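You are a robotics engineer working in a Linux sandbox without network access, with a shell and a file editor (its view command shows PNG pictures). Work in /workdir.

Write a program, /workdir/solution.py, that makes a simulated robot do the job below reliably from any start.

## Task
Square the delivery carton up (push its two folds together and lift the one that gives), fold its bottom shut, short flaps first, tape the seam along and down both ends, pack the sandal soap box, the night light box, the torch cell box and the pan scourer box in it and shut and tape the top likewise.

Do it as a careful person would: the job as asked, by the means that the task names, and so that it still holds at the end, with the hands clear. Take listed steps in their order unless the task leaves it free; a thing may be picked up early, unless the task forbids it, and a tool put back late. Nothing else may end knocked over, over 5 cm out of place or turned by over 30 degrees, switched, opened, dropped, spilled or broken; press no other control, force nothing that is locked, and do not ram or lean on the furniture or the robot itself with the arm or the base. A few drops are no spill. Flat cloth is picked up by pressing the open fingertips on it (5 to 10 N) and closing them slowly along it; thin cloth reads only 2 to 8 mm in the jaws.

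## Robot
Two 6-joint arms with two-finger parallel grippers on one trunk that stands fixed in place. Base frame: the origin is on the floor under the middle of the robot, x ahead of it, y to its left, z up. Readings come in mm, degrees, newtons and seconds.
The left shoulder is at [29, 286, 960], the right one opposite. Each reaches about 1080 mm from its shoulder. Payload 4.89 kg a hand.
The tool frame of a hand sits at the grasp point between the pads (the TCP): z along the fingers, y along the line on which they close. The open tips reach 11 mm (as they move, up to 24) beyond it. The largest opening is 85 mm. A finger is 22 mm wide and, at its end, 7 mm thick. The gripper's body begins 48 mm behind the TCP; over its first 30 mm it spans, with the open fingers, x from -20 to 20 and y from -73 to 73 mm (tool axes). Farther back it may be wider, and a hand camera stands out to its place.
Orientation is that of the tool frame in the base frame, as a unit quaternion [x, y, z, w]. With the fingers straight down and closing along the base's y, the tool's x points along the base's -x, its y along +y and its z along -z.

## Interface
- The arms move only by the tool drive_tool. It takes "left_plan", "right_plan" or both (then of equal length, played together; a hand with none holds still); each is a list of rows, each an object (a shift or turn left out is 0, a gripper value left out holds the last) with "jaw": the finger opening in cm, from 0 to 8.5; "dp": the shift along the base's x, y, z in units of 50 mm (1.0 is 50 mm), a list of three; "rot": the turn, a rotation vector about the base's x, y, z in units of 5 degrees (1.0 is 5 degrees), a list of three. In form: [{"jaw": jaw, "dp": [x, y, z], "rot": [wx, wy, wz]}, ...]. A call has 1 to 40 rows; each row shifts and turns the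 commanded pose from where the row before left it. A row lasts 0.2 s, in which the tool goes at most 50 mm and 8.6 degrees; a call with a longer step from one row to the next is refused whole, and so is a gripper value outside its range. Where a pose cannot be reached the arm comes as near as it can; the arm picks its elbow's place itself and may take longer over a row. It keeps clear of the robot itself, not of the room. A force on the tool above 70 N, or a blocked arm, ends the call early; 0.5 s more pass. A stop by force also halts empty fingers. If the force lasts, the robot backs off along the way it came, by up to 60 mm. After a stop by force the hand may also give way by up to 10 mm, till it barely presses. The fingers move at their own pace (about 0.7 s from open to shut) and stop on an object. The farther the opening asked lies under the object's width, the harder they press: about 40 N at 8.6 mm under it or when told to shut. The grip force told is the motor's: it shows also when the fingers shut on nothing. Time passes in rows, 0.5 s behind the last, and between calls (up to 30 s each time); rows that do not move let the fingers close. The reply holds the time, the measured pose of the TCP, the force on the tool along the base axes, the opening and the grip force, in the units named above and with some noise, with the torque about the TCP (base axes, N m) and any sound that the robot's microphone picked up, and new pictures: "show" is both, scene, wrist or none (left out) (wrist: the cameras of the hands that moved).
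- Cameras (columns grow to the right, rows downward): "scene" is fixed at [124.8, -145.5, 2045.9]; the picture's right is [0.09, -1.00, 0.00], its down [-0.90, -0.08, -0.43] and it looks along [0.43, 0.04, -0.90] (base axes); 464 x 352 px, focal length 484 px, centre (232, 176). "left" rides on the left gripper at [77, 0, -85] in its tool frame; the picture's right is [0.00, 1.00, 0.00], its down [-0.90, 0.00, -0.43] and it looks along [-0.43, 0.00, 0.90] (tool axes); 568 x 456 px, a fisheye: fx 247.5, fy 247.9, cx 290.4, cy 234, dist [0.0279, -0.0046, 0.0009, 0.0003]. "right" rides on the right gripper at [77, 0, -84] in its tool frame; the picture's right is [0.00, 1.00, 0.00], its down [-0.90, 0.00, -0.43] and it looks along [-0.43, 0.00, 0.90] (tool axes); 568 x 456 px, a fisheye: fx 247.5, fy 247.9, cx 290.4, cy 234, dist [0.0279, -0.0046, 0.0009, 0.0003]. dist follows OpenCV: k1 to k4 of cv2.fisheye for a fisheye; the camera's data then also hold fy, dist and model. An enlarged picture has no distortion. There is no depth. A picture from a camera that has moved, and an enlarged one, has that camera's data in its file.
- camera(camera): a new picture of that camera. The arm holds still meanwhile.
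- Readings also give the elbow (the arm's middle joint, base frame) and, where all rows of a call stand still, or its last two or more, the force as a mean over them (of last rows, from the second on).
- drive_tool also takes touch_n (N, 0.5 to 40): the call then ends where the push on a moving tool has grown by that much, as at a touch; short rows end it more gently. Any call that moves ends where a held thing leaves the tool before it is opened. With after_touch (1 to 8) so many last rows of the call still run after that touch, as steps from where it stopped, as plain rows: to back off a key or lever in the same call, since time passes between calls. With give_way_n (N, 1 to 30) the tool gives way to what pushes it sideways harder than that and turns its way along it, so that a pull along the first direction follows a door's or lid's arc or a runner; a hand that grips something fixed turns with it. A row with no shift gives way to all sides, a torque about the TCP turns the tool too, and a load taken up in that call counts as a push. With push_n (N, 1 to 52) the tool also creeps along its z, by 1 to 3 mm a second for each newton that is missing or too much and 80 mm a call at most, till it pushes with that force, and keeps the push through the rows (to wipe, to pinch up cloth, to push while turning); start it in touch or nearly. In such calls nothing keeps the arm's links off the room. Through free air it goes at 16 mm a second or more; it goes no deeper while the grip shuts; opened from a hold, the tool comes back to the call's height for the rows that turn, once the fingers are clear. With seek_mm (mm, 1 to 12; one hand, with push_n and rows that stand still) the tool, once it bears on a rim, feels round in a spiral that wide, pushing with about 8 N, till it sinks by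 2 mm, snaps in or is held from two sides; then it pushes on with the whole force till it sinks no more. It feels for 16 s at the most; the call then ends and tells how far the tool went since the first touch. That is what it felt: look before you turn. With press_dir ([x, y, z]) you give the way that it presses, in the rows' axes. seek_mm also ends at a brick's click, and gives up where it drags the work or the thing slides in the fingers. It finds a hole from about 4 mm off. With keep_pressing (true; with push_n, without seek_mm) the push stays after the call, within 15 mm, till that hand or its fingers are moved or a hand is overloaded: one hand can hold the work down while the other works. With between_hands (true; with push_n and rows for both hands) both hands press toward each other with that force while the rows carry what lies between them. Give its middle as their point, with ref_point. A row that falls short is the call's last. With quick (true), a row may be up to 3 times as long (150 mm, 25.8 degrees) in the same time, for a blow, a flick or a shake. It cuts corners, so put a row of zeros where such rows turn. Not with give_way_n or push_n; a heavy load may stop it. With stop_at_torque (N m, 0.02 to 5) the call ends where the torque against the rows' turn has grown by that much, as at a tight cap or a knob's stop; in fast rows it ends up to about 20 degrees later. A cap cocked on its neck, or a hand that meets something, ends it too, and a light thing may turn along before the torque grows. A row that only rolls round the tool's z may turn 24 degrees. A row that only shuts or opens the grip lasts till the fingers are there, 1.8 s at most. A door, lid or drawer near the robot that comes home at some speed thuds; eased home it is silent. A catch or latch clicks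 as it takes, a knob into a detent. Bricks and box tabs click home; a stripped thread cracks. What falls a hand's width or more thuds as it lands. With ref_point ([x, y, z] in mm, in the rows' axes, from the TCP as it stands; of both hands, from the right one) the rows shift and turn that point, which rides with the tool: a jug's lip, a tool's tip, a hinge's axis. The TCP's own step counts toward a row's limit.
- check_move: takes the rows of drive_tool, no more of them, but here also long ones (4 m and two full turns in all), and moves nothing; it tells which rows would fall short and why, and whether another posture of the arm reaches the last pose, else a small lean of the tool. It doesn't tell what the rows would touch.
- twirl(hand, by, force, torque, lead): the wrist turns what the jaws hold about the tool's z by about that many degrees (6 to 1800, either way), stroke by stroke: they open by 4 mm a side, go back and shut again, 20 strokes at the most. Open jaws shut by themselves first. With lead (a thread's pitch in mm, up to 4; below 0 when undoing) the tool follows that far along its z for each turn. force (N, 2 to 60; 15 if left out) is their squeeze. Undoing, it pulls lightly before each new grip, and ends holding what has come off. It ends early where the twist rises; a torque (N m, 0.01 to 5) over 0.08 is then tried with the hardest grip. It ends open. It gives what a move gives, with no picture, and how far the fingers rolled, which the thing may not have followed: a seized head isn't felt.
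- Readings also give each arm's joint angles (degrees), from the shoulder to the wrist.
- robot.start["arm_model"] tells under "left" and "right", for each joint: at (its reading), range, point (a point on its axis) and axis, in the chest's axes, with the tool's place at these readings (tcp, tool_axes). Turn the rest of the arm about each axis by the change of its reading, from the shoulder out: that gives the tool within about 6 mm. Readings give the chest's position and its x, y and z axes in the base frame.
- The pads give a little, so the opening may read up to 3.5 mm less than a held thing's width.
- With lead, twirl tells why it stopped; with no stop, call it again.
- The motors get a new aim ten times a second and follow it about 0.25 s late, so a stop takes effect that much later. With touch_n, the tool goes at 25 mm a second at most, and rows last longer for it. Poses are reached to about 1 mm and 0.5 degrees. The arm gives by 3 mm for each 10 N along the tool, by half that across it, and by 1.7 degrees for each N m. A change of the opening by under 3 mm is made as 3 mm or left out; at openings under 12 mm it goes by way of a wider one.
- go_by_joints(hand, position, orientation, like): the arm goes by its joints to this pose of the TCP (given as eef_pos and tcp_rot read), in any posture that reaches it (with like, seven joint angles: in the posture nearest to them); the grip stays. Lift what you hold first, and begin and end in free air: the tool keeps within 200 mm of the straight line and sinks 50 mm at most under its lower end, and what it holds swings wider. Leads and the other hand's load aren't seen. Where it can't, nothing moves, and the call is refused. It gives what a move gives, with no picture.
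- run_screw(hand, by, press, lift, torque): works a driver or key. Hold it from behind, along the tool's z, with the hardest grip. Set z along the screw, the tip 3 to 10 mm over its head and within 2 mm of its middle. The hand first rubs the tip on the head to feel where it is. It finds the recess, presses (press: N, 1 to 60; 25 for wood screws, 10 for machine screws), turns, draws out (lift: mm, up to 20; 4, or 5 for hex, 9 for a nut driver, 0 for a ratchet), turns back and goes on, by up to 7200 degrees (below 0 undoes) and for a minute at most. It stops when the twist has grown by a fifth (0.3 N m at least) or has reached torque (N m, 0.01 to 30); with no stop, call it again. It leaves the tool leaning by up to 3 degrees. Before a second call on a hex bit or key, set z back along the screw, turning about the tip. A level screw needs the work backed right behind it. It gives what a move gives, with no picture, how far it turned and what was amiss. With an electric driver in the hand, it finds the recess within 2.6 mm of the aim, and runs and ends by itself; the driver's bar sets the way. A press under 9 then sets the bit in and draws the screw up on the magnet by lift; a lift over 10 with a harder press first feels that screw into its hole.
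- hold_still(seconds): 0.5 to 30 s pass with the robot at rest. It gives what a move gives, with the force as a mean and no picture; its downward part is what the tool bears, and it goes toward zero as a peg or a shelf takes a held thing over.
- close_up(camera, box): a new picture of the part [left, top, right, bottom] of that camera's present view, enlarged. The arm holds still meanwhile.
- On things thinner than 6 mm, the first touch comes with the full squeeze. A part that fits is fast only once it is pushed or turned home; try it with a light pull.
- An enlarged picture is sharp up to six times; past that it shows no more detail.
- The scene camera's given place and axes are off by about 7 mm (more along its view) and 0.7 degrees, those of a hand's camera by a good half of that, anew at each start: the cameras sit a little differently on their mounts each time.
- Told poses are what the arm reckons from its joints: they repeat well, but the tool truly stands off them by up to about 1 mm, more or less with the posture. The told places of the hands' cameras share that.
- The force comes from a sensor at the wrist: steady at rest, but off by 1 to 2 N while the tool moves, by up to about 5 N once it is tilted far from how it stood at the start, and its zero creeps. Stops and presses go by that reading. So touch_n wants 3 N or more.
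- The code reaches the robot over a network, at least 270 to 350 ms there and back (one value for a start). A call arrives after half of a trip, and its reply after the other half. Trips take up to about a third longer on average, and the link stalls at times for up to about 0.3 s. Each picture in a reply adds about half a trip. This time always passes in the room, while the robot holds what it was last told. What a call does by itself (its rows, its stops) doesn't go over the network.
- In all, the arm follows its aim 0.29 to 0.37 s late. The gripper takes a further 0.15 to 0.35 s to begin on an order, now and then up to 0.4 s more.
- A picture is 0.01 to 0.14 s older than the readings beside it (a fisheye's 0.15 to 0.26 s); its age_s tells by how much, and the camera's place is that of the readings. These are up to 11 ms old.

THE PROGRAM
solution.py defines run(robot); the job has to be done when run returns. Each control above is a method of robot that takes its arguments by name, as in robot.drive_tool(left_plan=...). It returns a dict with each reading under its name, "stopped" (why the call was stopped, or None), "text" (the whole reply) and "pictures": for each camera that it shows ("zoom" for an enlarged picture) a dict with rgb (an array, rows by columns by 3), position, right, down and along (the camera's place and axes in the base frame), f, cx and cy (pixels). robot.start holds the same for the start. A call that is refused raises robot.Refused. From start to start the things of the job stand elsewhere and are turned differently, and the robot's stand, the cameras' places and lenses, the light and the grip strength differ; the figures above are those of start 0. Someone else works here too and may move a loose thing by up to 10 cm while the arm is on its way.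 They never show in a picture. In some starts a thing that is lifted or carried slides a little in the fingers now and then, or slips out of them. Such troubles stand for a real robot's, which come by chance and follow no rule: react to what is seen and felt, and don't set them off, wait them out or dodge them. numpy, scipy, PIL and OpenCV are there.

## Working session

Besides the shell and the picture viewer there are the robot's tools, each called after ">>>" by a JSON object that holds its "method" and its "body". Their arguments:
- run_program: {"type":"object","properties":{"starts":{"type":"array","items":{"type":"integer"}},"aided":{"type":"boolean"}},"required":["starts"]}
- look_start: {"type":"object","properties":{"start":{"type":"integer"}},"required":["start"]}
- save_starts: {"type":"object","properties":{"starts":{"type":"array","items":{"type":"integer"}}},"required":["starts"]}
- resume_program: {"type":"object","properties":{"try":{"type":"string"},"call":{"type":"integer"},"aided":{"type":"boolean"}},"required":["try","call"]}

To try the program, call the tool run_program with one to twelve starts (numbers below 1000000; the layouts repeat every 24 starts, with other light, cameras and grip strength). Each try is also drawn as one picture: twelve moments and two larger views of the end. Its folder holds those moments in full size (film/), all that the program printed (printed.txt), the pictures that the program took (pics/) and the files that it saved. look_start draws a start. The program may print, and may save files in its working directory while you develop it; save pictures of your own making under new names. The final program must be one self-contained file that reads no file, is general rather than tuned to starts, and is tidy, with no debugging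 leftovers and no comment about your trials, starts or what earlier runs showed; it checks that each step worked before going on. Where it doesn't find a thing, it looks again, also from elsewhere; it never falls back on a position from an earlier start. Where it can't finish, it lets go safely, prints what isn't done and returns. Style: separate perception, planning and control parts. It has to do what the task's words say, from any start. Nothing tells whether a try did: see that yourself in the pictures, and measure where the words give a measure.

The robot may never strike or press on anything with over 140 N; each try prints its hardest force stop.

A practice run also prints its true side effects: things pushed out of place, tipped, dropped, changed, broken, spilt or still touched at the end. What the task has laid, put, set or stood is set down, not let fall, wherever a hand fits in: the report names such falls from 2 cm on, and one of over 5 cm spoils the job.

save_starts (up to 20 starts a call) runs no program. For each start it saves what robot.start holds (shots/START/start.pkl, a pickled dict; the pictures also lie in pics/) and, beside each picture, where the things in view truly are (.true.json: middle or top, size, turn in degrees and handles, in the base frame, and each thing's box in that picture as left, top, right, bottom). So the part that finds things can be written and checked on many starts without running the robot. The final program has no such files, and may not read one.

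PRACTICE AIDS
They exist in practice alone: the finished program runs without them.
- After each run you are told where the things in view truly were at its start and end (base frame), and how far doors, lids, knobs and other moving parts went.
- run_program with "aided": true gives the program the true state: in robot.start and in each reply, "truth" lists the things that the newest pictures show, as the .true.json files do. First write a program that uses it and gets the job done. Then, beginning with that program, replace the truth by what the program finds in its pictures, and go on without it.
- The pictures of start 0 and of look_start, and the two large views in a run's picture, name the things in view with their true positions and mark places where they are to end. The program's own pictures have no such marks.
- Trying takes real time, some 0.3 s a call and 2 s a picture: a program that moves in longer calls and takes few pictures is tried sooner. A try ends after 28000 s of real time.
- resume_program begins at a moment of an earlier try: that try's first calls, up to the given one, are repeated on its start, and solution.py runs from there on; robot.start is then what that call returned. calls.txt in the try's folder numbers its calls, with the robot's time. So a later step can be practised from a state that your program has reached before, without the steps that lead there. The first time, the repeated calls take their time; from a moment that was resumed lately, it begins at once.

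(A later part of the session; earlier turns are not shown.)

```bash
cd /workdir && ls && ls src dev && wc -l src/* && cat src/00_head* src/10_geometry* src/20_robot* src/30_shapes*
```

```text
__pycache__
dev
pics
runs
shots
solution.py
src
start0
tmp
dev:
base0.py
build.sh
cam.py
data.py
dry.py
dryall.sh
e1.py
e10.py
e11.py
e12.py
e13.py
e2.py
e3.py
e4.py
e5.py
e6.py
e6m.py
e7.py
e7m.py
e8.py
e8m.py
e9.py
ed.py
g1.py
gun0.py
kin.py
last.sh
lib.py
mk.sh
mock.py
mont.py
once.py
p1.py
plan.py
probe_link.py
probe_look.py
probe_room.py
probe_sq.py
redo.py
rv.py
s1.py
st0.py
st1.py
st2.py
tail.py
tail0.py
tapepics.py
vk.py

src:
00_head.py
10_geometry.py
20_robot.py
30_shapes.py
40_vision.py
45_scene.py
50_manoeuvres.py
55_planner.py
60_control.py
70_job.py
    18 src/00_head.py
    87 src/10_geometry.py
    93 src/20_robot.py
    94 src/30_shapes.py
   299 src/40_vision.py
   178 src/45_scene.py
   390 src/50_manoeuvres.py
   196 src/55_planner.py
   153 src/60_control.py
   543 src/70_job.py
  2051 total
"""Square up a flat carton, shut and tape its bottom, pack four boxes, shut and tape its top.

Parts: geometry, the robot's model, the things' shapes, perception, planning, control, the job.
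Lengths are in mm, angles in degrees, forces in N. A pose is a 4 x 4 matrix in the base frame.
"""
import contextlib
import functools
import heapq
import itertools
import math
import re
from collections import namedtuple

import cv2
import numpy as np
from scipy.spatial import ConvexHull
from scipy.spatial.transform import Rotation

# ======================================================================================
# Geometry
# ======================================================================================
X, Y, Z = np.eye(3)
HANDS = ("left", "right")


class Failed(Exception):
    """A step of the job could not be done."""


def sind(angle):
    return np.sin(np.radians(angle))


def cosd(angle):
    return np.cos(np.radians(angle))


def unit(v):
    v = np.asarray(v, float)
    return v / (np.linalg.norm(v, axis=-1, keepdims=True) + 1e-12)


def dot(a, b):
    return (a * b).sum(-1)


def wrap(angle, period=360):
    return (angle + period / 2) % period - period / 2


def heading(azimuth):
    return np.stack([cosd(azimuth), sind(azimuth), 0.0 * np.asarray(azimuth)], -1)


def pose_of(point, x, z):
    """Poses at `point` with the z axis along `z` and the x axis as near to `x` as can be."""
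    point, x, z = np.broadcast_arrays(np.asarray(point, float), x, unit(z))
    x = unit(x - z * dot(x, z)[..., None])
    pose = np.zeros(point.shape[:-1] + (4, 4))
    pose[..., :3, :] = np.stack([x, np.cross(z, x), z, point], -1)
    pose[..., 3, 3] = 1
    return pose


def shift(v):
    return pose_of(v, X, Z)


def turn(rotvec):
    pose = np.eye(4)
    pose[:3, :3] = Rotation.from_rotvec(np.asarray(rotvec, float), degrees=True).as_matrix()
    return pose


def planar(place, height):
    """Poses of things that stand level at places (x, y, yaw)."""
    place = np.asarray(place, float)
    return pose_of(place[..., :3] * [1, 1, 0] + height * Z, heading(place[..., 2]), Z)


def place_of(pose):
    return np.array([pose[0, 3], pose[1, 3], math.degrees(math.atan2(pose[1, 0], pose[0, 0]))])


def apply(pose, points):
    """Points [n, 3] carried by poses [..., 4, 4], as [..., n, 3]."""
    return points @ np.swapaxes(pose[..., :3, :3], -1, -2) + pose[..., None, :3, 3]


def difference(a, b):
    """Shift and rotation vector, along the base axes, that lead from pose a to pose b."""
    return b[:3, 3] - a[:3, 3], Rotation.from_matrix(b[:3, :3] @ a[:3, :3].T).as_rotvec(degrees=True)


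def blend(a, b, t):
    move, rotvec = difference(a, b)
    pose = turn(rotvec * t) @ a
    pose[:3, 3] = a[:3, 3] + move * t
    return pose


def grid(*axes):
    return np.array(list(itertools.product(*axes)), float)


# ======================================================================================
# The robot's model: joints, and balls that cover each arm (the left mirrors the right)
# ======================================================================================
SHOULDER = np.array([60.0, -420.0, 960.0])
SIDESTEP, UPPER_ARM, FOREARM, WRIST, TOOL = 134.0, 425.0, 392.0, 100.0, 242.0
JOINT_LOW = np.array([-120, -48, 12, -64, 12, -173])
JOINT_HIGH = np.array([120, 110, 158, 269, 145, 173])
MIRROR = {"left": np.array([1.0, -1.0, 1.0]), "right": np.ones(3)}


def tip_length(jaw):
    """How far the fingertips stand beyond the TCP."""
    return np.interp(jaw, [0, 20, 40, 52, 60, 70, 85], [24, 23.5, 21.7, 20, 18.5, 16, 11])


def inverse_kinematics(hand, pose):
    """Joint angles (elbow up) for poses, and the room left in reach and joint ranges, as mm."""
    x, z, tcp = (pose[..., :3, k] * MIRROR[hand] for k in (0, 2, 3))
    wrist = tcp - TOOL * z - SHOULDER
    radius = np.hypot(wrist[..., 0], wrist[..., 1])
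    q1 = np.degrees(np.arctan2(wrist[..., 1], wrist[..., 0]) - np.arcsin(np.minimum(SIDESTEP / radius, 1)))
    ahead, side = heading(q1), heading(q1 + 90)
    link = unit(np.cross(z, side))
    end = wrist - WRIST * link
    out, up = dot(end, ahead), end[..., 2]
    span = np.hypot(out, up)
    q3 = np.arccos(np.clip((span ** 2 - UPPER_ARM ** 2 - FOREARM ** 2) / (2 * UPPER_ARM * FOREARM), -1, 1))
    q2 = np.arctan2(out, up) - np.arctan2(FOREARM * np.sin(q3), UPPER_ARM + FOREARM * np.cos(q3))
    q4 = q2 + q3 - np.arctan2(-link[..., 2], dot(link, ahead))
    q5 = np.arccos(np.clip(dot(z, side), -1, 1))
    q6 = np.arctan2(dot(x, np.cross(link, z)), -dot(x, link))
    joints = np.concatenate([q1[..., None], np.degrees(np.stack([q2, q3, q4, q5, q6], -1))], -1)
    within = 4 * np.minimum(joints - JOINT_LOW, JOINT_HIGH - joints).min(-1)
    return joints, np.minimum.reduce([within, UPPER_ARM + FOREARM - 5 - span, radius - SIDESTEP - 15])


def forward_kinematics(hand, joints):
    """Tool poses for joint angles, and the points [..., 7, 3] between which the links run."""
    q1, q2, q3, q4, q5, q6 = np.moveaxis(np.asarray(joints, float)[..., None], -2, 0)
    ahead, side = heading(q1[..., 0]), heading(q1[..., 0] + 90)
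    elbow = SHOULDER + UPPER_ARM * (ahead * sind(q2) + Z * cosd(q2))
    end = elbow + FOREARM * (ahead * sind(q2 + q3) + Z * cosd(q2 + q3))
    link = ahead * cosd(q2 + q3 - q4) - Z * sind(q2 + q3 - q4)
    z = side * cosd(q5) + np.cross(side, link) * sind(q5)
    x = -link * cosd(q6) + np.cross(link, z) * sind(q6)
    wrist = end + SIDESTEP * side + WRIST * link
    points = [SHOULDER + 138 * side, elbow + 138 * side, elbow + 7 * side, end + 7 * side,
              end + SIDESTEP * side, end + SIDESTEP * side - 18 * link, wrist]
    mirror = MIRROR[hand]
    return pose_of((wrist + TOOL * z) * mirror, x * mirror, z * mirror), np.stack(points, -2) * mirror


LINKS = [(0, 1, 62, 60, 6), (2, 3, 52, 42, 8), (3, 4, 42, 42, 3), (5, 6, 42, 42, 3)]
LINK_MIX = np.array([np.eye(7)[a] * (1 - t) + np.eye(7)[b] * t
                     for a, b, _, _, n in LINKS for t in np.linspace(0, 1, n)])
LINK_RADII = np.concatenate([np.linspace(ra, rb, n) for _, _, ra, rb, n in LINKS])
LINK_BULGES = np.r_[np.zeros(6), np.linspace(10, 25, 7), 40, np.full(6, 14), 22]  # the links' housings are not round
ARM = slice(0, len(LINK_RADII) + 2)
FINGERS = slice(len(LINK_RADII) + 9, len(LINK_RADII) + 15)
Body = namedtuple("Body", "centres radii joints room")


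def hand_balls(jaw):
    """Wrist, camera, gripper body and fingers as rows of x, y, z, radius in the tool frame."""
    balls = [(0, 0, -258, 41), (0, 0, -200, 41), (0, 0, -140, 40), (0, 0, -85, 28), (81, 0, -98, 19),
             (52, 0, -110, 14), (-37, 0, -100, 19)]
    for depth, out, radius in ((-65, 42 + jaw / 7, 20), (-32, jaw / 2 + 15, 16), (-8, jaw / 2 + 5, 12),
                               (tip_length(jaw) - 10, jaw / 2 + 3, 11)):
        balls += [(0, out, depth, radius), (0, -out, depth, radius)]
    return np.array(balls, float)


def ball_gap(a, b, part_a=slice(None), part_b=slice(None)):
    """The least gap between two bodies (or parts of them)."""
    pa, pb = a.centres[..., part_a, :], b.centres[..., part_b, :]
    squared = dot(pa, pa)[..., None] + dot(pb, pb)[..., None, :] - 2 * pa @ np.swapaxes(pb, -1, -2)
    return (np.sqrt(np.maximum(squared, 0)) - a.radii[part_a, None] - b.radii[part_b]).min((-1, -2))


def arm_body(hand, pose, jaw, load=None):
    """The arm's balls at tool poses, and its room toward its limits and the robot's own body."""
    joints, room = inverse_kinematics(hand, pose)
    local = hand_balls(jaw) if load is None else np.vstack([hand_balls(jaw), load])
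    links = LINK_MIX @ forward_kinematics(hand, joints)[1]
    body = Body(np.concatenate([links, apply(pose, local[:, :3])], -2), np.r_[LINK_RADII, local[:, 3]], joints, None)
    x, y, z = np.moveaxis(body.centres[..., 9:, :], -1, 0)
    plate = np.hypot(np.hypot(np.maximum(x - 185, 0), np.maximum(abs(y) - 540, 0)), np.maximum(z - 797, 0))
    column = np.hypot(np.hypot(x - SHOULDER[0], abs(y) + SHOULDER[1]), np.maximum(z - 965, 0)) - 88
    trunk = (np.minimum(plate, column) - body.radii[9:]).min(-1)
    folded = ball_gap(body, body, slice(0, 4), slice(14, None)) - 22
    return body._replace(room=np.minimum.reduce([room, trunk, folded]))


# ======================================================================================
# The things' shapes: lists of convex solids, in frames that lie on the table
# ======================================================================================
# The carton's frame has x along the seam. Its walls' mid-planes are at +-HALF_LENGTH, +-HALF_WIDTH.
HALF_LENGTH, HALF_WIDTH, HALF_WALL, FLAP, CARD = 112.0, 76.5, 51.0, 75.0, 3.4
RIM_ON_FLAPS = 2 * HALF_WALL + FLAP
RIM_ON_BOTTOM = 2 * HALF_WALL + CARD / 2
LYING, ON_FLAPS, ON_BOTTOM = 78.0, RIM_ON_FLAPS - HALF_WALL, RIM_ON_BOTTOM - HALF_WALL  # heights of the walls' middle
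SHORT_DROP = 4.0  # the short flaps hinge this much nearer to the walls' middle than the long ones
FLAT = 2.0  # the short walls' angle as delivered
FLAT_MIDDLE = 75.0  # the flat carton's frame is under its lower long wall; its middle lies here

Goods = namedtuple("Goods", "name size hue")
SOAP = Goods("sandal soap box", (85, 52, 32), (0.27, 0.55))
NIGHT_LIGHT = Goods("night light box", (118, 42, 36), (0.44, -0.46))
TORCH_CELLS = Goods("torch cell box", (104, 52, 28), (-0.11, -0.10))
SCOURER = Goods("pan scourer box", (95, 50, 38), (-0.67, 0.31))
GOODS = (TORCH_CELLS, NIGHT_LIGHT, SOAP, SCOURER)
TRAY_FLOOR = 4.0

# The gun's frame lies under its handle, with x toward the nose and z up as it lies on its side.
GUN_HEIGHT = 29.0
GUN_ROLLER = np.array([234.0, -35.0, 27.5])
ROLLER_RADIUS = 12.0


def cuboid(xs, ys, zs):
    return grid(xs, ys, zs)


def disc(x, y, radius, zs):
    rim = heading(np.arange(0, 360, 18)) * radius + [x, y, 0]
    return np.vstack([rim + z * Z for z in zs])


def panel(start, end, across):
    """A piece of card between two points, reaching `across` (a vector) to both sides."""
    face = unit(np.cross(np.subtract(end, start), across)) * CARD / 2
    return np.array([np.add(p, a * across + b * face) for p in (start, end) for a in (-1, 1) for b in (-1, 1)])


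def tube_shape(angle):
    """The carton with all flaps straight, lying on a long wall, its short walls at `angle`."""
    opened = min(1.0, sind(angle) * 2)
    half, lift = 110 + 2 * opened, Z * 2 * (1 - opened)
    rise = (150 + 3 * opened) * (X * cosd(angle) + Z * sind(angle)) + 2 * lift
    a, b = Z * CARD / 2 - half * X, Z * CARD / 2 + half * X
    solids = []
    for start, end, drop in ((a, b, 0), (a + rise, b + rise, 0),
                             (a + lift, a + rise, SHORT_DROP), (b, b + rise - lift, SHORT_DROP)):
        inset = unit(end - start) * (3.5 + 1.8 * opened)
        solids += [panel(start, end, HALF_WALL * Y), panel(start + inset, end - inset, (HALF_WALL + FLAP - drop) * Y)]
    return solids


def standing_shape(rim, short_a, short_b, long_a, long_b):
    """The carton upright, its four upper flaps folded inward by these angles."""
    u, v, foot = HALF_LENGTH + CARD / 2, HALF_WIDTH + CARD / 2, rim - 2 * HALF_WALL
    flap_u, flap_v = HALF_LENGTH - 5.3, HALF_WIDTH - 5.3
    solids = [cuboid((-u, u), (-v, v), (foot, rim)), cuboid((-flap_u, flap_u), (-v, v), (0, foot + 1)),
              cuboid((-u, u), (-flap_v, flap_v), (SHORT_DROP, foot + 5))]
    for inward, angle in ((X, short_a), (-X, short_b), (Y, long_a), (-Y, long_b)):
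        is_short = inward[0] != 0
        hinge = -inward * [HALF_LENGTH, HALF_WIDTH, 0] + Z * (rim - SHORT_DROP * is_short)
        across = np.cross(Z, inward) * (flap_v if is_short else flap_u)
        solids.append(panel(hinge, hinge + FLAP * (Z * cosd(angle) + inward * sind(angle)), across))
    return solids


def lying_shape(open_side):
    """The carton on a long wall with one end shut, the open end toward y * open_side."""
    pose = shift(Z * (HALF_WIDTH + CARD / 2)) @ turn(-90 * open_side * X) @ shift(-Z * (RIM_ON_BOTTOM - HALF_WALL))
    return [apply(pose, solid) for solid in standing_shape(RIM_ON_BOTTOM, 0, 0, 0, 0)]


def goods_shape(goods, floor):
    length, width, height = goods.size
    return [cuboid((-length / 2, length / 2), (-width / 2, width / 2), (floor, floor + height))]


def leaflet_face(across, up):
    """Points on the leaflet's leaning face: `across` in mm, `up` as a share of its height."""
    return np.array([(x, -96 + 151 * t, 265 * t) for x in across for t in up])


# The table, and in its frame the wall behind it with the shelf.
TABLE_HALF = np.array([350.0, 600.0])
WALL_AND_SHELF = [cuboid((360, 650), (-1500, 1500), (-700, 1500)), cuboid((130, 650), (-750, 750), (640, 1500))]
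TRAY = [cuboid((-80, 80), (-160, 160), (0, 14))]
LEAFLET = [np.vstack([cuboid((-210, 210), (-96, 96), (0,)), leaflet_face((-210, 210), (1,)),
                      cuboid((-210, 210), (96,), (265,))])]
GUN_RED = [solid + GUN_HEIGHT * Z for solid in (cuboid((-56, 69.5), (-8.8, 8.8), (-13, 13)), disc(130.4, 25.8, 36.8, (23.4, 25.4)))]
GUN_ROLL = [disc(130.4, 25.8, 52, (4, 54))]
GUN_BULK = [cuboid((-58, 80), (-12, 12), (0, 46)), cuboid((76, 184), (-30, 79), (0, 58)), cuboid((180, 247), (-48, 20), (0, 55))]
```

```bash
cd /workdir && cat src/50_manoeuvres*
```

```text
# ======================================================================================
# Planning: the manoeuvres, each in the frame of the thing that it handles
# ======================================================================================
# `phases` maps a name to each hand's poses; the first phase hovers clear of the thing.
# `swept` holds points that the thing passes; `slack` lets the two hands' balls overlap;
# `cost` is how much more room than the others' an option must leave to be chosen.
Manoeuvre = namedtuple("Manoeuvre", "phases jaws loads swept slack cost", defaults=({}, None, 0, 0))
SIDES = {"left": -1, "right": 1}  # the end of the carton, along its x, at which each hand works


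def fingertip(point, z, x, jaw, edge=0.0):
    """Tool poses that put the fingertips' middle, moved by `edge` along the tool's x, at points."""
    return pose_of(point, x, z).reshape(-1, 4, 4) @ shift([-edge, 0, -tip_length(jaw)])


def leaning(lean, toward):
    """The tool's z when it points down and, by `lean`, toward a level direction."""
    return toward * sind(lean) - Z * cosd(lean)


def column(values):
    return np.array(values, float).reshape(-1, 1)


def both(make, *args):
    return {hand: make(side, *args) for hand, side in SIDES.items()}


def moved(poses, *shifts):
    """The last of the poses, shifted by each of the vectors."""
    return shift(np.array(shifts, float)) @ poses[-1]


def feeling_options():
    """A fingertip comes down on the table beside the flat carton."""
    spots = [(x, y, 0) for x in (-170, 0, 150, 320) for y in (-185, -80, 0, 80, 185) if abs(x - 75) > 100 or abs(y) > 125]
    return [Manoeuvre({"hover": {hand: fingertip(spot + 110 * Z, -Z, x, 60)}, "ready": {hand: fingertip(spot + 25 * Z, -Z, x, 60)}},
                      {hand: 60}) for spot in spots for hand, side in SIDES.items() for x in (side * X, -Y)]


def dragging_steps(target):
    """Each hand's options to press on the flat carton and slide it to `target`."""
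    middle = shift(FLAT_MIDDLE * X)
    frames = np.array([blend(middle, target @ middle, t) for t in np.linspace(0, 1, 9)])
    swept = apply(frames, grid(np.linspace(-185, 185, 9), np.linspace(-126, 126, 5), [8])).reshape(-1, 3)

    def option(hand, y, lean, wrist_side, camera):
        def at(*heights):
            point = SIDES[hand] * 125 * X + y * Y + Z * (column(heights) + 11 * sind(lean))
            return fingertip(point, leaning(lean, -wrist_side), camera * wrist_side, 60)
        phases = {"hover": frames[0] @ at(120), "press": frames[0] @ at(22, 9), "drag": frames @ at(9), "leave": frames[-1] @ at(120)}
        return Manoeuvre({name: {hand: poses} for name, poses in phases.items()}, {hand: 60}, swept=swept)

    return [[option(hand, *stance) for stance in itertools.product((0, -60), (0, 20), (side * X, -Y), (1, -1))]
            for hand, side in SIDES.items()]


def squaring(shove, angle):
    """The left fingers stop one fold; the right ones push the other, lift it and carry it far past upright.

    Only the fingertips' edges touch, at the hinges: pushed on their outer corners, the folds do not give.
    The carton, open by `angle` so far, may be shoved along meanwhile to give the left hand room to lean.
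    """
    first = FLAT if angle < 15 else min(angle - 8, 80)

    def slide(angles):
        return np.interp(angles, [max(first, 20), max(first + 15, 60)], [0, shove])

    def left(angles):
        angles = column(angles)
        lean = np.interp(angles, [10, 40, 70, 95], [9, 16, 16, 28])
        corner = X * (slide(angles) - 110 - 3.6 * sind(angles)) + Z * (0.3 + 22 * sind(lean))
        return fingertip(corner, leaning(lean, X), -X, 60, -11)

    def right(angles, squeeze):
        angles = column(angles)
        fold = X * (slide(angles) + 110) + 4 * Z + (150 - column(squeeze)) * (X * cosd(angles) + Z * sind(angles))
        return fingertip(fold, leaning(np.clip((angles - 90) / 2, 0, 30), X), X, 60, -11)

    stop, push = left(first), right(first, 0)
    apart, above = (6, 130) if first == FLAT else (30, 200)
    phases = {"hover": dict(left=moved(stop, [-apart, 0, above]), right=moved(push, [2 * apart, 0, above - push[0, 2, 3] + 20])),
              "ready": dict(left=moved(stop, [-apart, 0, 25], [-apart, 0, 0]), right=moved(push, [apart + 2, 0, 25], [apart + 2, 0, 0]))}
    if first == FLAT:
        angles = [FLAT, FLAT, 7, 10, 10, 20]
        phases["squeeze"] = dict(left=left(angles), right=right(angles, [0, 4, 5, 8, 19, 10]))
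    else:
        phases["squeeze"] = dict(left=stop, right=right(first, 4))
    up = np.linspace(max(first, 20), 95, 16)
    phases["lift"] = dict(left=left(up), right=right(up, np.interp(up, [20, 30, 45, 60], [10, 8, 6, 5])))
    phases["let go"] = dict(left=moved(left(95), [-15, 0, 10], [-60, 0, 170]))
    phases["bend"] = dict(right=right(np.linspace(99, 135.5, 10), 4))
    phases["leave"] = dict(right=np.vstack([right([128, 120, 112, 104, 95, 85], [3, 2, 1, 1, 1, 0]), moved(right(85, 0), [15, 0, 30], [30, 0, 70])]))
    flat, leant = grid(np.linspace(-110, 262 + shove / 2, 9), (-126, 0, 126), [8]), grid([-1], (-126, 0, 126), [1])
    swept = np.vstack([flat] + [X * (shove - 114) + leant * [t, 1, t] for t in (20, 50, 80, 108)])
    return Manoeuvre(phases, dict(left=60, right=60), swept=swept, cost=shove / 10)


def squaring_options(angle):
    return [squaring(shove, angle) for shove in (0, 40, 80)]


# The hands clamp the carton by its end walls. A stance is the camera's side (1 is outward),
# the tool's angle to the seam and its roll off the vertical; each hand chooses its own.
CLAMP_ROLLS = {1: (-45, -20, -65), -1: (45, 70, 25), 0: (0, -25, -50, 25)}  # for so many quarter turns


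def stances(turns):
    return [(camera, angle, roll) for camera, angle in ((1, 40), (-1, 40), (-1, 58)) for roll in CLAMP_ROLLS[turns]]


def clamp(hand, stance, gap, height=0.0):
    """Fingertips against an end wall, `gap` from the carton's middle."""
    camera, angle, roll = stance
    outward, back = SIDES[hand] * X, Z * cosd(roll) + Y * sind(roll)
    point = outward * column(gap) + Z * column(height)
    return fingertip(point, -outward * cosd(angle) - back * sind(angle), camera * back, 70, 11 * camera)


def clamping(hand, stance, height):
    """Phases that close in on a carton whose walls' middle is at `height`, or leave it when played backward."""
    return {"hover": {hand: clamp(hand, stance, 165, height + 110)}, "near": {hand: clamp(hand, stance, [135, 116], height)},
            "squeeze": {hand: clamp(hand, stance, 107.5, height)}}


def clamping_steps(height):
    """What a place must leave room for if the carton is to be set down there and taken up again."""
    return [[Manoeuvre(clamping(hand, stance, height), {hand: 70}) for stance in stances(0)] for hand in HANDS]


def carrying_steps(height, target, target_height, turns):
    """Each hand's options to lift the carton, give it quarter turns about its x and set it down at `target`."""
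    lift = shift(Z * (175 if turns else height + 25))
    frames = np.array([blend(lift, target @ lift, t) @ turn(-90 * turns * t * X) for t in np.linspace(0, 1, 13)])
    low, size = min(height, 126), np.array([114, 126, 78] if height == LYING else [114, 78, 126])
    swept = apply(frames, np.maximum(grid(*[(-1, -0.5, 0, 0.5, 1)] * 3) * size, [-999, -999, -low])).reshape(-1, 3)

    def option(hand, stance):
        phases = clamping(hand, stance, height)
        phases["carry"] = {hand: frames @ clamp(hand, stance, 107.5)}
        down = clamping(hand, np.add(stance, [0, 0, 90 * turns]), target_height - 1)
        for name, like in (("lower", "squeeze"), ("release", "near"), ("leave", "hover")):
            phases[name] = {hand: target @ down[like][hand][::-1]}
        return Manoeuvre(phases, {hand: 70}, swept=swept)

    return [[option(hand, stance) for stance in stances(turns)] for hand in HANDS]


def joined(a, b):
    """Two hands' manoeuvres as one."""
    return a._replace(phases={name: {**a.phases[name], **b.phases[name]} for name in a.phases}, jaws={**a.jaws, **b.jaws})


def on_flap(hinge, inward, angles, radius):
    """Points on a flap that is folded inward by `angles`, and the normals of its outer face."""
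    return (hinge + radius * (Z * cosd(angles) + inward * sind(angles)), Z * sind(angles) - inward * cosd(angles))


def short_folding_options(rim, bend=153):
    """The short flaps are bent far in, so that they stay level when they spring back."""
    def push(side, angles):
        point, normal = on_flap(side * HALF_LENGTH * X + (rim - SHORT_DROP) * Z, -side * X, column(angles), 52)
        z = leaning(10, -side * X)
        across = abs(dot(normal, np.cross(Y, z)))[:, None]
        return fingertip(point + (CARD / 2 + 11 * across) * normal, z, side * X, 0)

    return [Manoeuvre({"hover": both(lambda s: moved(push(s, 0), [35 * s, 0, 90])),
                       "ready": both(lambda s: moved(push(s, 0), [16 * s, 0, 40], [12 * s, 0, 0])),
                       "fold": both(push, np.arange(0, 111, 5)),
                       "bend": both(push, np.linspace(113, bend, 11)),
                       "leave": both(lambda s: np.vstack([push(s, np.linspace(145, 60, 9)), moved(push(s, 60), [25 * s, 0, 110])]))},
                      dict(left=0, right=0))]


def long_folding_options(rim):
    """Both long flaps are pushed shut at once, so that the carton does not slide."""
    def push(side, flap, angles):
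        angles = column(angles)
        radius = np.interp(angles, [0, 60], [58, 52])
        past_middle = np.interp(angles, [55, 85], [10, 0])  # the leaning fingers meet the flap above their tips
        point, normal = on_flap(flap * side * HALF_WIDTH * Y + rim * Z, -flap * side * Y, angles, radius)
        cos, sin = cosd(angles), np.maximum(sind(angles), 0)
        stand_off = CARD / 2 + (7 + 6 * cos) * cos + 11 * sind(28) * sin
        return fingertip(point + stand_off * normal - side * past_middle * X, leaning(28, -side * X), side * X, 0)

    return [Manoeuvre({"hover": both(lambda s: moved(push(s, flap, -35), [45 * s, 0, 100])),
                       "ready": both(lambda s: moved(push(s, flap, -35), [15 * s, 8 * s * flap, 35], [0, 8 * s * flap, 0])),
                       "begin": both(push, flap, np.arange(-35, 36, 5)),
                       "fold": both(push, flap, np.linspace(40, 95, 12)),
                       "leave": both(lambda s: np.vstack([push(s, flap, np.linspace(88, 30, 7)),
                                                          moved(push(s, flap, 30), [45 * s, 15 * s * flap, 80])]))},
                      dict(left=0, right=0), slack=45) for flap in (1, -1)]


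def splaying_options(rim):
    """The long flaps are bent outward from within, to let the packing hand's camera pass."""
    def push(side, flap, angles):
        angles = column(angles)
        point, normal = on_flap(flap * side * HALF_WIDTH * Y + rim * Z, -flap * side * Y, angles, 58)
        stand_off = 9 * cosd(angles) - 5 * sind(angles)
        return fingertip(point - stand_off * normal - 10 * side * X, leaning(28, -side * X), side * X, 0)

    return [Manoeuvre({"hover": both(lambda s: moved(push(s, flap, 0), [45 * s, -15 * s * flap, 95])),
                       "ready": both(lambda s: moved(push(s, flap, 0), [15 * s, -15 * s * flap, 35], [0, -12 * s * flap, 0])),
                       "bend": both(push, flap, np.arange(0, -46, -5)),
                       "leave": both(lambda s: np.vstack([push(s, flap, [-30, -15, 0]), moved(push(s, flap, 0), [45 * s, 0, 95])]))},
                      dict(left=0, right=0), slack=45) for flap in (1, -1)]


# ---- the tape gun ----
GUN_BALLS = np.array([(-40, 0, 29, 20), (0, 0, 29, 20), (60, 0, 29, 20), (130, 26, 29, 59), (185, -12, 27, 36), (228, -32, 27, 31)], float)
TAPING_TILT, STEEP_TILT = 45, 80
START_LEAN, END_LEAN = 4.0, 52.0
TAIL = 45.0  # how far the tape runs down an end wall: not quite to its middle, where the other seam's tape ends
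BLADE_LEAN, CUT_TIPS = 42.0, (0, 4, 8, 12, 16)  # the blade meets the far wall at this lean; the gun is tipped on by these angles
Leg = namedtuple("Leg", "points normals leans forces")


def gun_grip(tilt):
    """The tool's pose in the gun's frame when it holds the handle, `tilt` off the handle's line."""
    return pose_of([44, 0, GUN_HEIGHT + 3], X * sind(tilt) + Z * cosd(tilt), X * cosd(tilt) - Z * sind(tilt))


def load_of(balls, grip):
    """Balls of a thing's frame in the frame of the tool that holds it at `grip`."""
    return np.column_stack([apply(np.linalg.inv(grip), balls[:, :3]), balls[:, 3]])


def gun_handling_options(grip):
    held = grip[None]
    return [Manoeuvre({"hover": dict(right=moved(held, [-25, 0, 85])), "reach": dict(right=moved(held, [0, 0, 40], [0, 0, 0])),
                       "lift": dict(right=moved(held, [0, 0, 110]))}, dict(right=50))]


def gun_sliding_options(target):
    """The gun is slid over the table to `target`. Near the robot it can be taken only from steeply above."""
    frames = np.array([blend(np.eye(4), target, t) for t in np.linspace(0, 1, 9)])
    options = []
    for tilt in (TAPING_TILT, STEEP_TILT):
        taking, = gun_handling_options(gun_grip(tilt))
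        phases = {"hover": taking.phases["hover"], "reach": taking.phases["reach"], "slide": dict(right=frames @ gun_grip(tilt)),
                  "leave": dict(right=target @ taking.phases["hover"]["right"])}
        options.append(taking._replace(phases=phases, swept=apply(frames, np.vstack(GUN_BULK)).reshape(-1, 3)))
    return options


def roller_track(rim):
    """The roller's way up one end wall, along the seam and down the other, in legs.

    The long flaps end short of the walls, so each edge is a pair of steps. The roller climbs them only
    when it trails, and would lodge between them on its way down if it were pressed on there.
    """
    end, flap_end, top = HALF_LENGTH + CARD / 2, HALF_LENGTH - 5.3, rim + CARD / 2
    stations = {  # x, depth under the top, the normal's angle, the gun's lean and the force
        "press": [(end, TAIL, 0, START_LEAN, 7.5)],
        "up": [(end, 12, 0, 12, 7.5)],
        "onto": [(end, 5, 0, 14, 7.5), (end, 5, 45, 14, 8), (flap_end, 0, 35, 14, 8), (flap_end, 0, 90, 14, 8), (90, 0, 90, 14, 9)],
        "near third": [(35, 0, 90, 5, 11)],
        "middle third": [(-35, 0, 90, 25, 11)],
        "far third": [(-90, 0, 90, END_LEAN, 10)],
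        "over": [(-flap_end, 0, 90, END_LEAN, 9), (-flap_end, 0, 110, END_LEAN, 6), (-end, 3, 135, END_LEAN, -4),
                 (-end, 7, 180, END_LEAN, -3), (-end, 9, 180, END_LEAN, 8.5), (-end, 14, 180, END_LEAN, 8.5)],
        "half down": [(-end, 30, 180, END_LEAN, 8.5)],
        "down": [(-end, TAIL, 180, END_LEAN, 8.5)]}
    for tip in CUT_TIPS:
        stations["cut", tip] = [(-end - 0.35 * tip, TAIL - 0.2 * tip, 180, BLADE_LEAN - tip, 8.5)]
    track, last = {}, stations["press"][0]
    for name, goals in stations.items():
        rows = [last]
        for goal in goals:
            rows.append(np.linspace(last, goal, 2 + int(np.max(abs(np.subtract(goal, last)) / [20, 20, 15, 4, 20])))[1:])
            last = goal
        x, depth, angle, lean, force = np.vstack(rows).T[..., None]
        track[name] = Leg(X * x + Z * (top - depth), X * cosd(angle) + Z * sind(angle), lean, force)
    return track


def gun_poses(leg, grip, stand_off=0.0):
    """Tool poses that hold the roller `stand_off` away from a leg of its track."""
    centres = leg.points + leg.normals * (ROLLER_RADIUS + stand_off)
    return pose_of(centres, leaning(leg.leans, X), -Y) @ shift(-GUN_ROLLER) @ grip


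def tape_start_options(rim, grip):
    """The left fingers hold both long flaps down ahead of the gun, which tapes up its end wall and a third of the seam."""
    track, options = roller_track(rim), []
    start = gun_poses(track["press"], grip, 30)[:1]
    for ahead, lean, camera in itertools.product((75, 95), (20, 35), (1, -1)):
        def straddle(heights):
            point = -ahead * X + Z * (rim + CARD / 2 + 11 * sind(lean) + column(heights))
            return fingertip(point, leaning(lean, X), camera * X, 85)
        options.append(Manoeuvre({"hover": dict(left=straddle(110), right=moved(start, [10, 0, 70])),
                                  "hold": dict(left=straddle([45, 0])), "ready": dict(right=start),
                                  "roll": dict(right=np.vstack([gun_poses(track[leg], grip) for leg in ("press", "onto", "near third")])),
                                  "let go": dict(left=moved(straddle(0), [0, 0, 25], [-50, 0, 110]))},
                                 dict(left=85, right=22), dict(right=load_of(GUN_BALLS, grip))))
    return options


def tape_end_options(rim, grip):
    """The left fingers press on the taped top, behind the gun, while it runs down the far wall and cuts."""
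    track, options = roller_track(rim), []
    edge = gun_poses(track["far third"], grip)[-1:]
    cut = gun_poses(track["cut", CUT_TIPS[-1]], grip)
    for spot, lean, azimuth in itertools.product(((70, 50, 0), (25, 50, 0)), (20, 40), (60, 95, 130, 165)):
        def press(heights):
            point = spot + Z * (rim + CARD / 2 + 11 * sind(lean) + column(heights))
            return fingertip(point, leaning(lean, -heading(azimuth)), heading(azimuth), 20)
        options.append(Manoeuvre({"hover": dict(left=press(70), right=edge), "hold": dict(left=press([15, 0])),
                                  "roll": dict(right=np.vstack([gun_poses(track["down"], grip), cut])),
                                  "away": dict(right=moved(cut, [-30, 0, 5], [-50, 0, 100])),
                                  "let go": dict(left=press([25, 80]))},
                                 dict(left=20, right=22), dict(right=load_of(GUN_BALLS, grip))))
    return options


# ---- the boxes ----
CARTON_FLOOR = 7.2
# Where each box is let go in the carton: along its x, and how high. The short flaps must swing far
# down past them, so the flattest box is pushed on to the end wall and the last one lies on top.
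SLOTS = {TORCH_CELLS: (39, CARTON_FLOOR), NIGHT_LIGHT: (29, CARTON_FLOOR), SOAP: (-35, CARTON_FLOOR),
         SCOURER: (2, CARTON_FLOOR + NIGHT_LIGHT.size[2])}
PUSHED_TO = 84.0


def box_grip(goods, camera):
    """The tool's pose in a box's frame (at its bottom), with the camera toward the end `camera`."""
    return fingertip(Z * (goods.size[2] - 14), leaning(10, camera * X), camera * X, goods.size[1])[0]


def box_balls(goods):
    length, width, height = goods.size
    return np.array([(x * (length - width) / 2, 0, height / 2, 0.62 * width) for x in (-1, 0, 1)])


def picking_options(goods):
    """A box at the edge of the arm's reach is taken with the hand canted; it aligns itself in the fingers."""
    top = shift(Z * goods.size[2])

    def at(camera, cant, *heights):
        canted = shift(TRAY_FLOOR * Z) @ top @ turn(cant * X) @ np.linalg.inv(top)
        return dict(left=canted @ shift(Z * column(heights)) @ box_grip(goods, camera))
    return [Manoeuvre({"hover": at(*way, 75), "reach": at(*way, 25, 0), "lift": at(*way, 20, 100)},
                      dict(left=goods.size[1] + 18), cost=abs(way[1]) / 2)
            for way in itertools.product((1, -1), (0, 8, -8, 16, -16))]


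def placing_options(goods):
    x, floor = SLOTS[goods]

    def at(camera, *heights):
        return dict(left=shift(x * X + Z * column(heights)) @ turn(90 * Z) @ box_grip(goods, camera))
    above = RIM_ON_BOTTOM + FLAP + 25
    return [Manoeuvre({"hover": at(camera, above), "enter": at(camera, floor + 50), "lower": at(camera, floor),
                       "leave": at(camera, floor + 30, above)}, dict(left=goods.size[1] + 6)) for camera in (1, -1)]


def pushing_options(goods):
    """Both fingers, side by side, push a box squarely along the carton's floor to the end wall."""
    start, end = (x - goods.size[1] / 2 - 11 for x in (SLOTS[goods][0] - 6, PUSHED_TO))

    def at(lean, xs, heights):
        return dict(left=fingertip(X * column(xs) + Z * column(heights), leaning(lean, -X), -X, 40))
    above, low = RIM_ON_BOTTOM + FLAP + 45, CARTON_FLOOR + 10
    return [Manoeuvre({"hover": at(lean, start, above), "enter": at(lean, start, low), "push": at(0, end, low),
                       "leave": at(0, [end - 12, end - 20], [low + 10, above])}, dict(left=40)) for lean in (4, 0)]


def folding_steps(rim):
    return [short_folding_options(rim), long_folding_options(rim)]


def taping_steps(rim):
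    return [tape_end_options(rim, gun_grip(TAPING_TILT)), tape_start_options(rim, gun_grip(TAPING_TILT))]


def packing_steps():
    return [splaying_options(RIM_ON_BOTTOM), placing_options(TORCH_CELLS), placing_options(SOAP), pushing_options(TORCH_CELLS)]


def lookout_options(hand, target, distance, azimuths):
    """Poses, in the base frame, from which a hand's camera looks at `target`; the best come first."""
    options = []
    for azimuth, elevation, roll in itertools.product(azimuths, (55, 68), (0, 90, -90, 180)):
        z = -heading(azimuth) * cosd(elevation) - Z * sind(elevation)
        pose = pose_of(target - distance * z, Z, z) @ turn(roll * Z) @ shift([-77, 0, 85])
        options.append(Manoeuvre({"hover": {hand: pose[None]}}, {hand: 85}))
    return options
```

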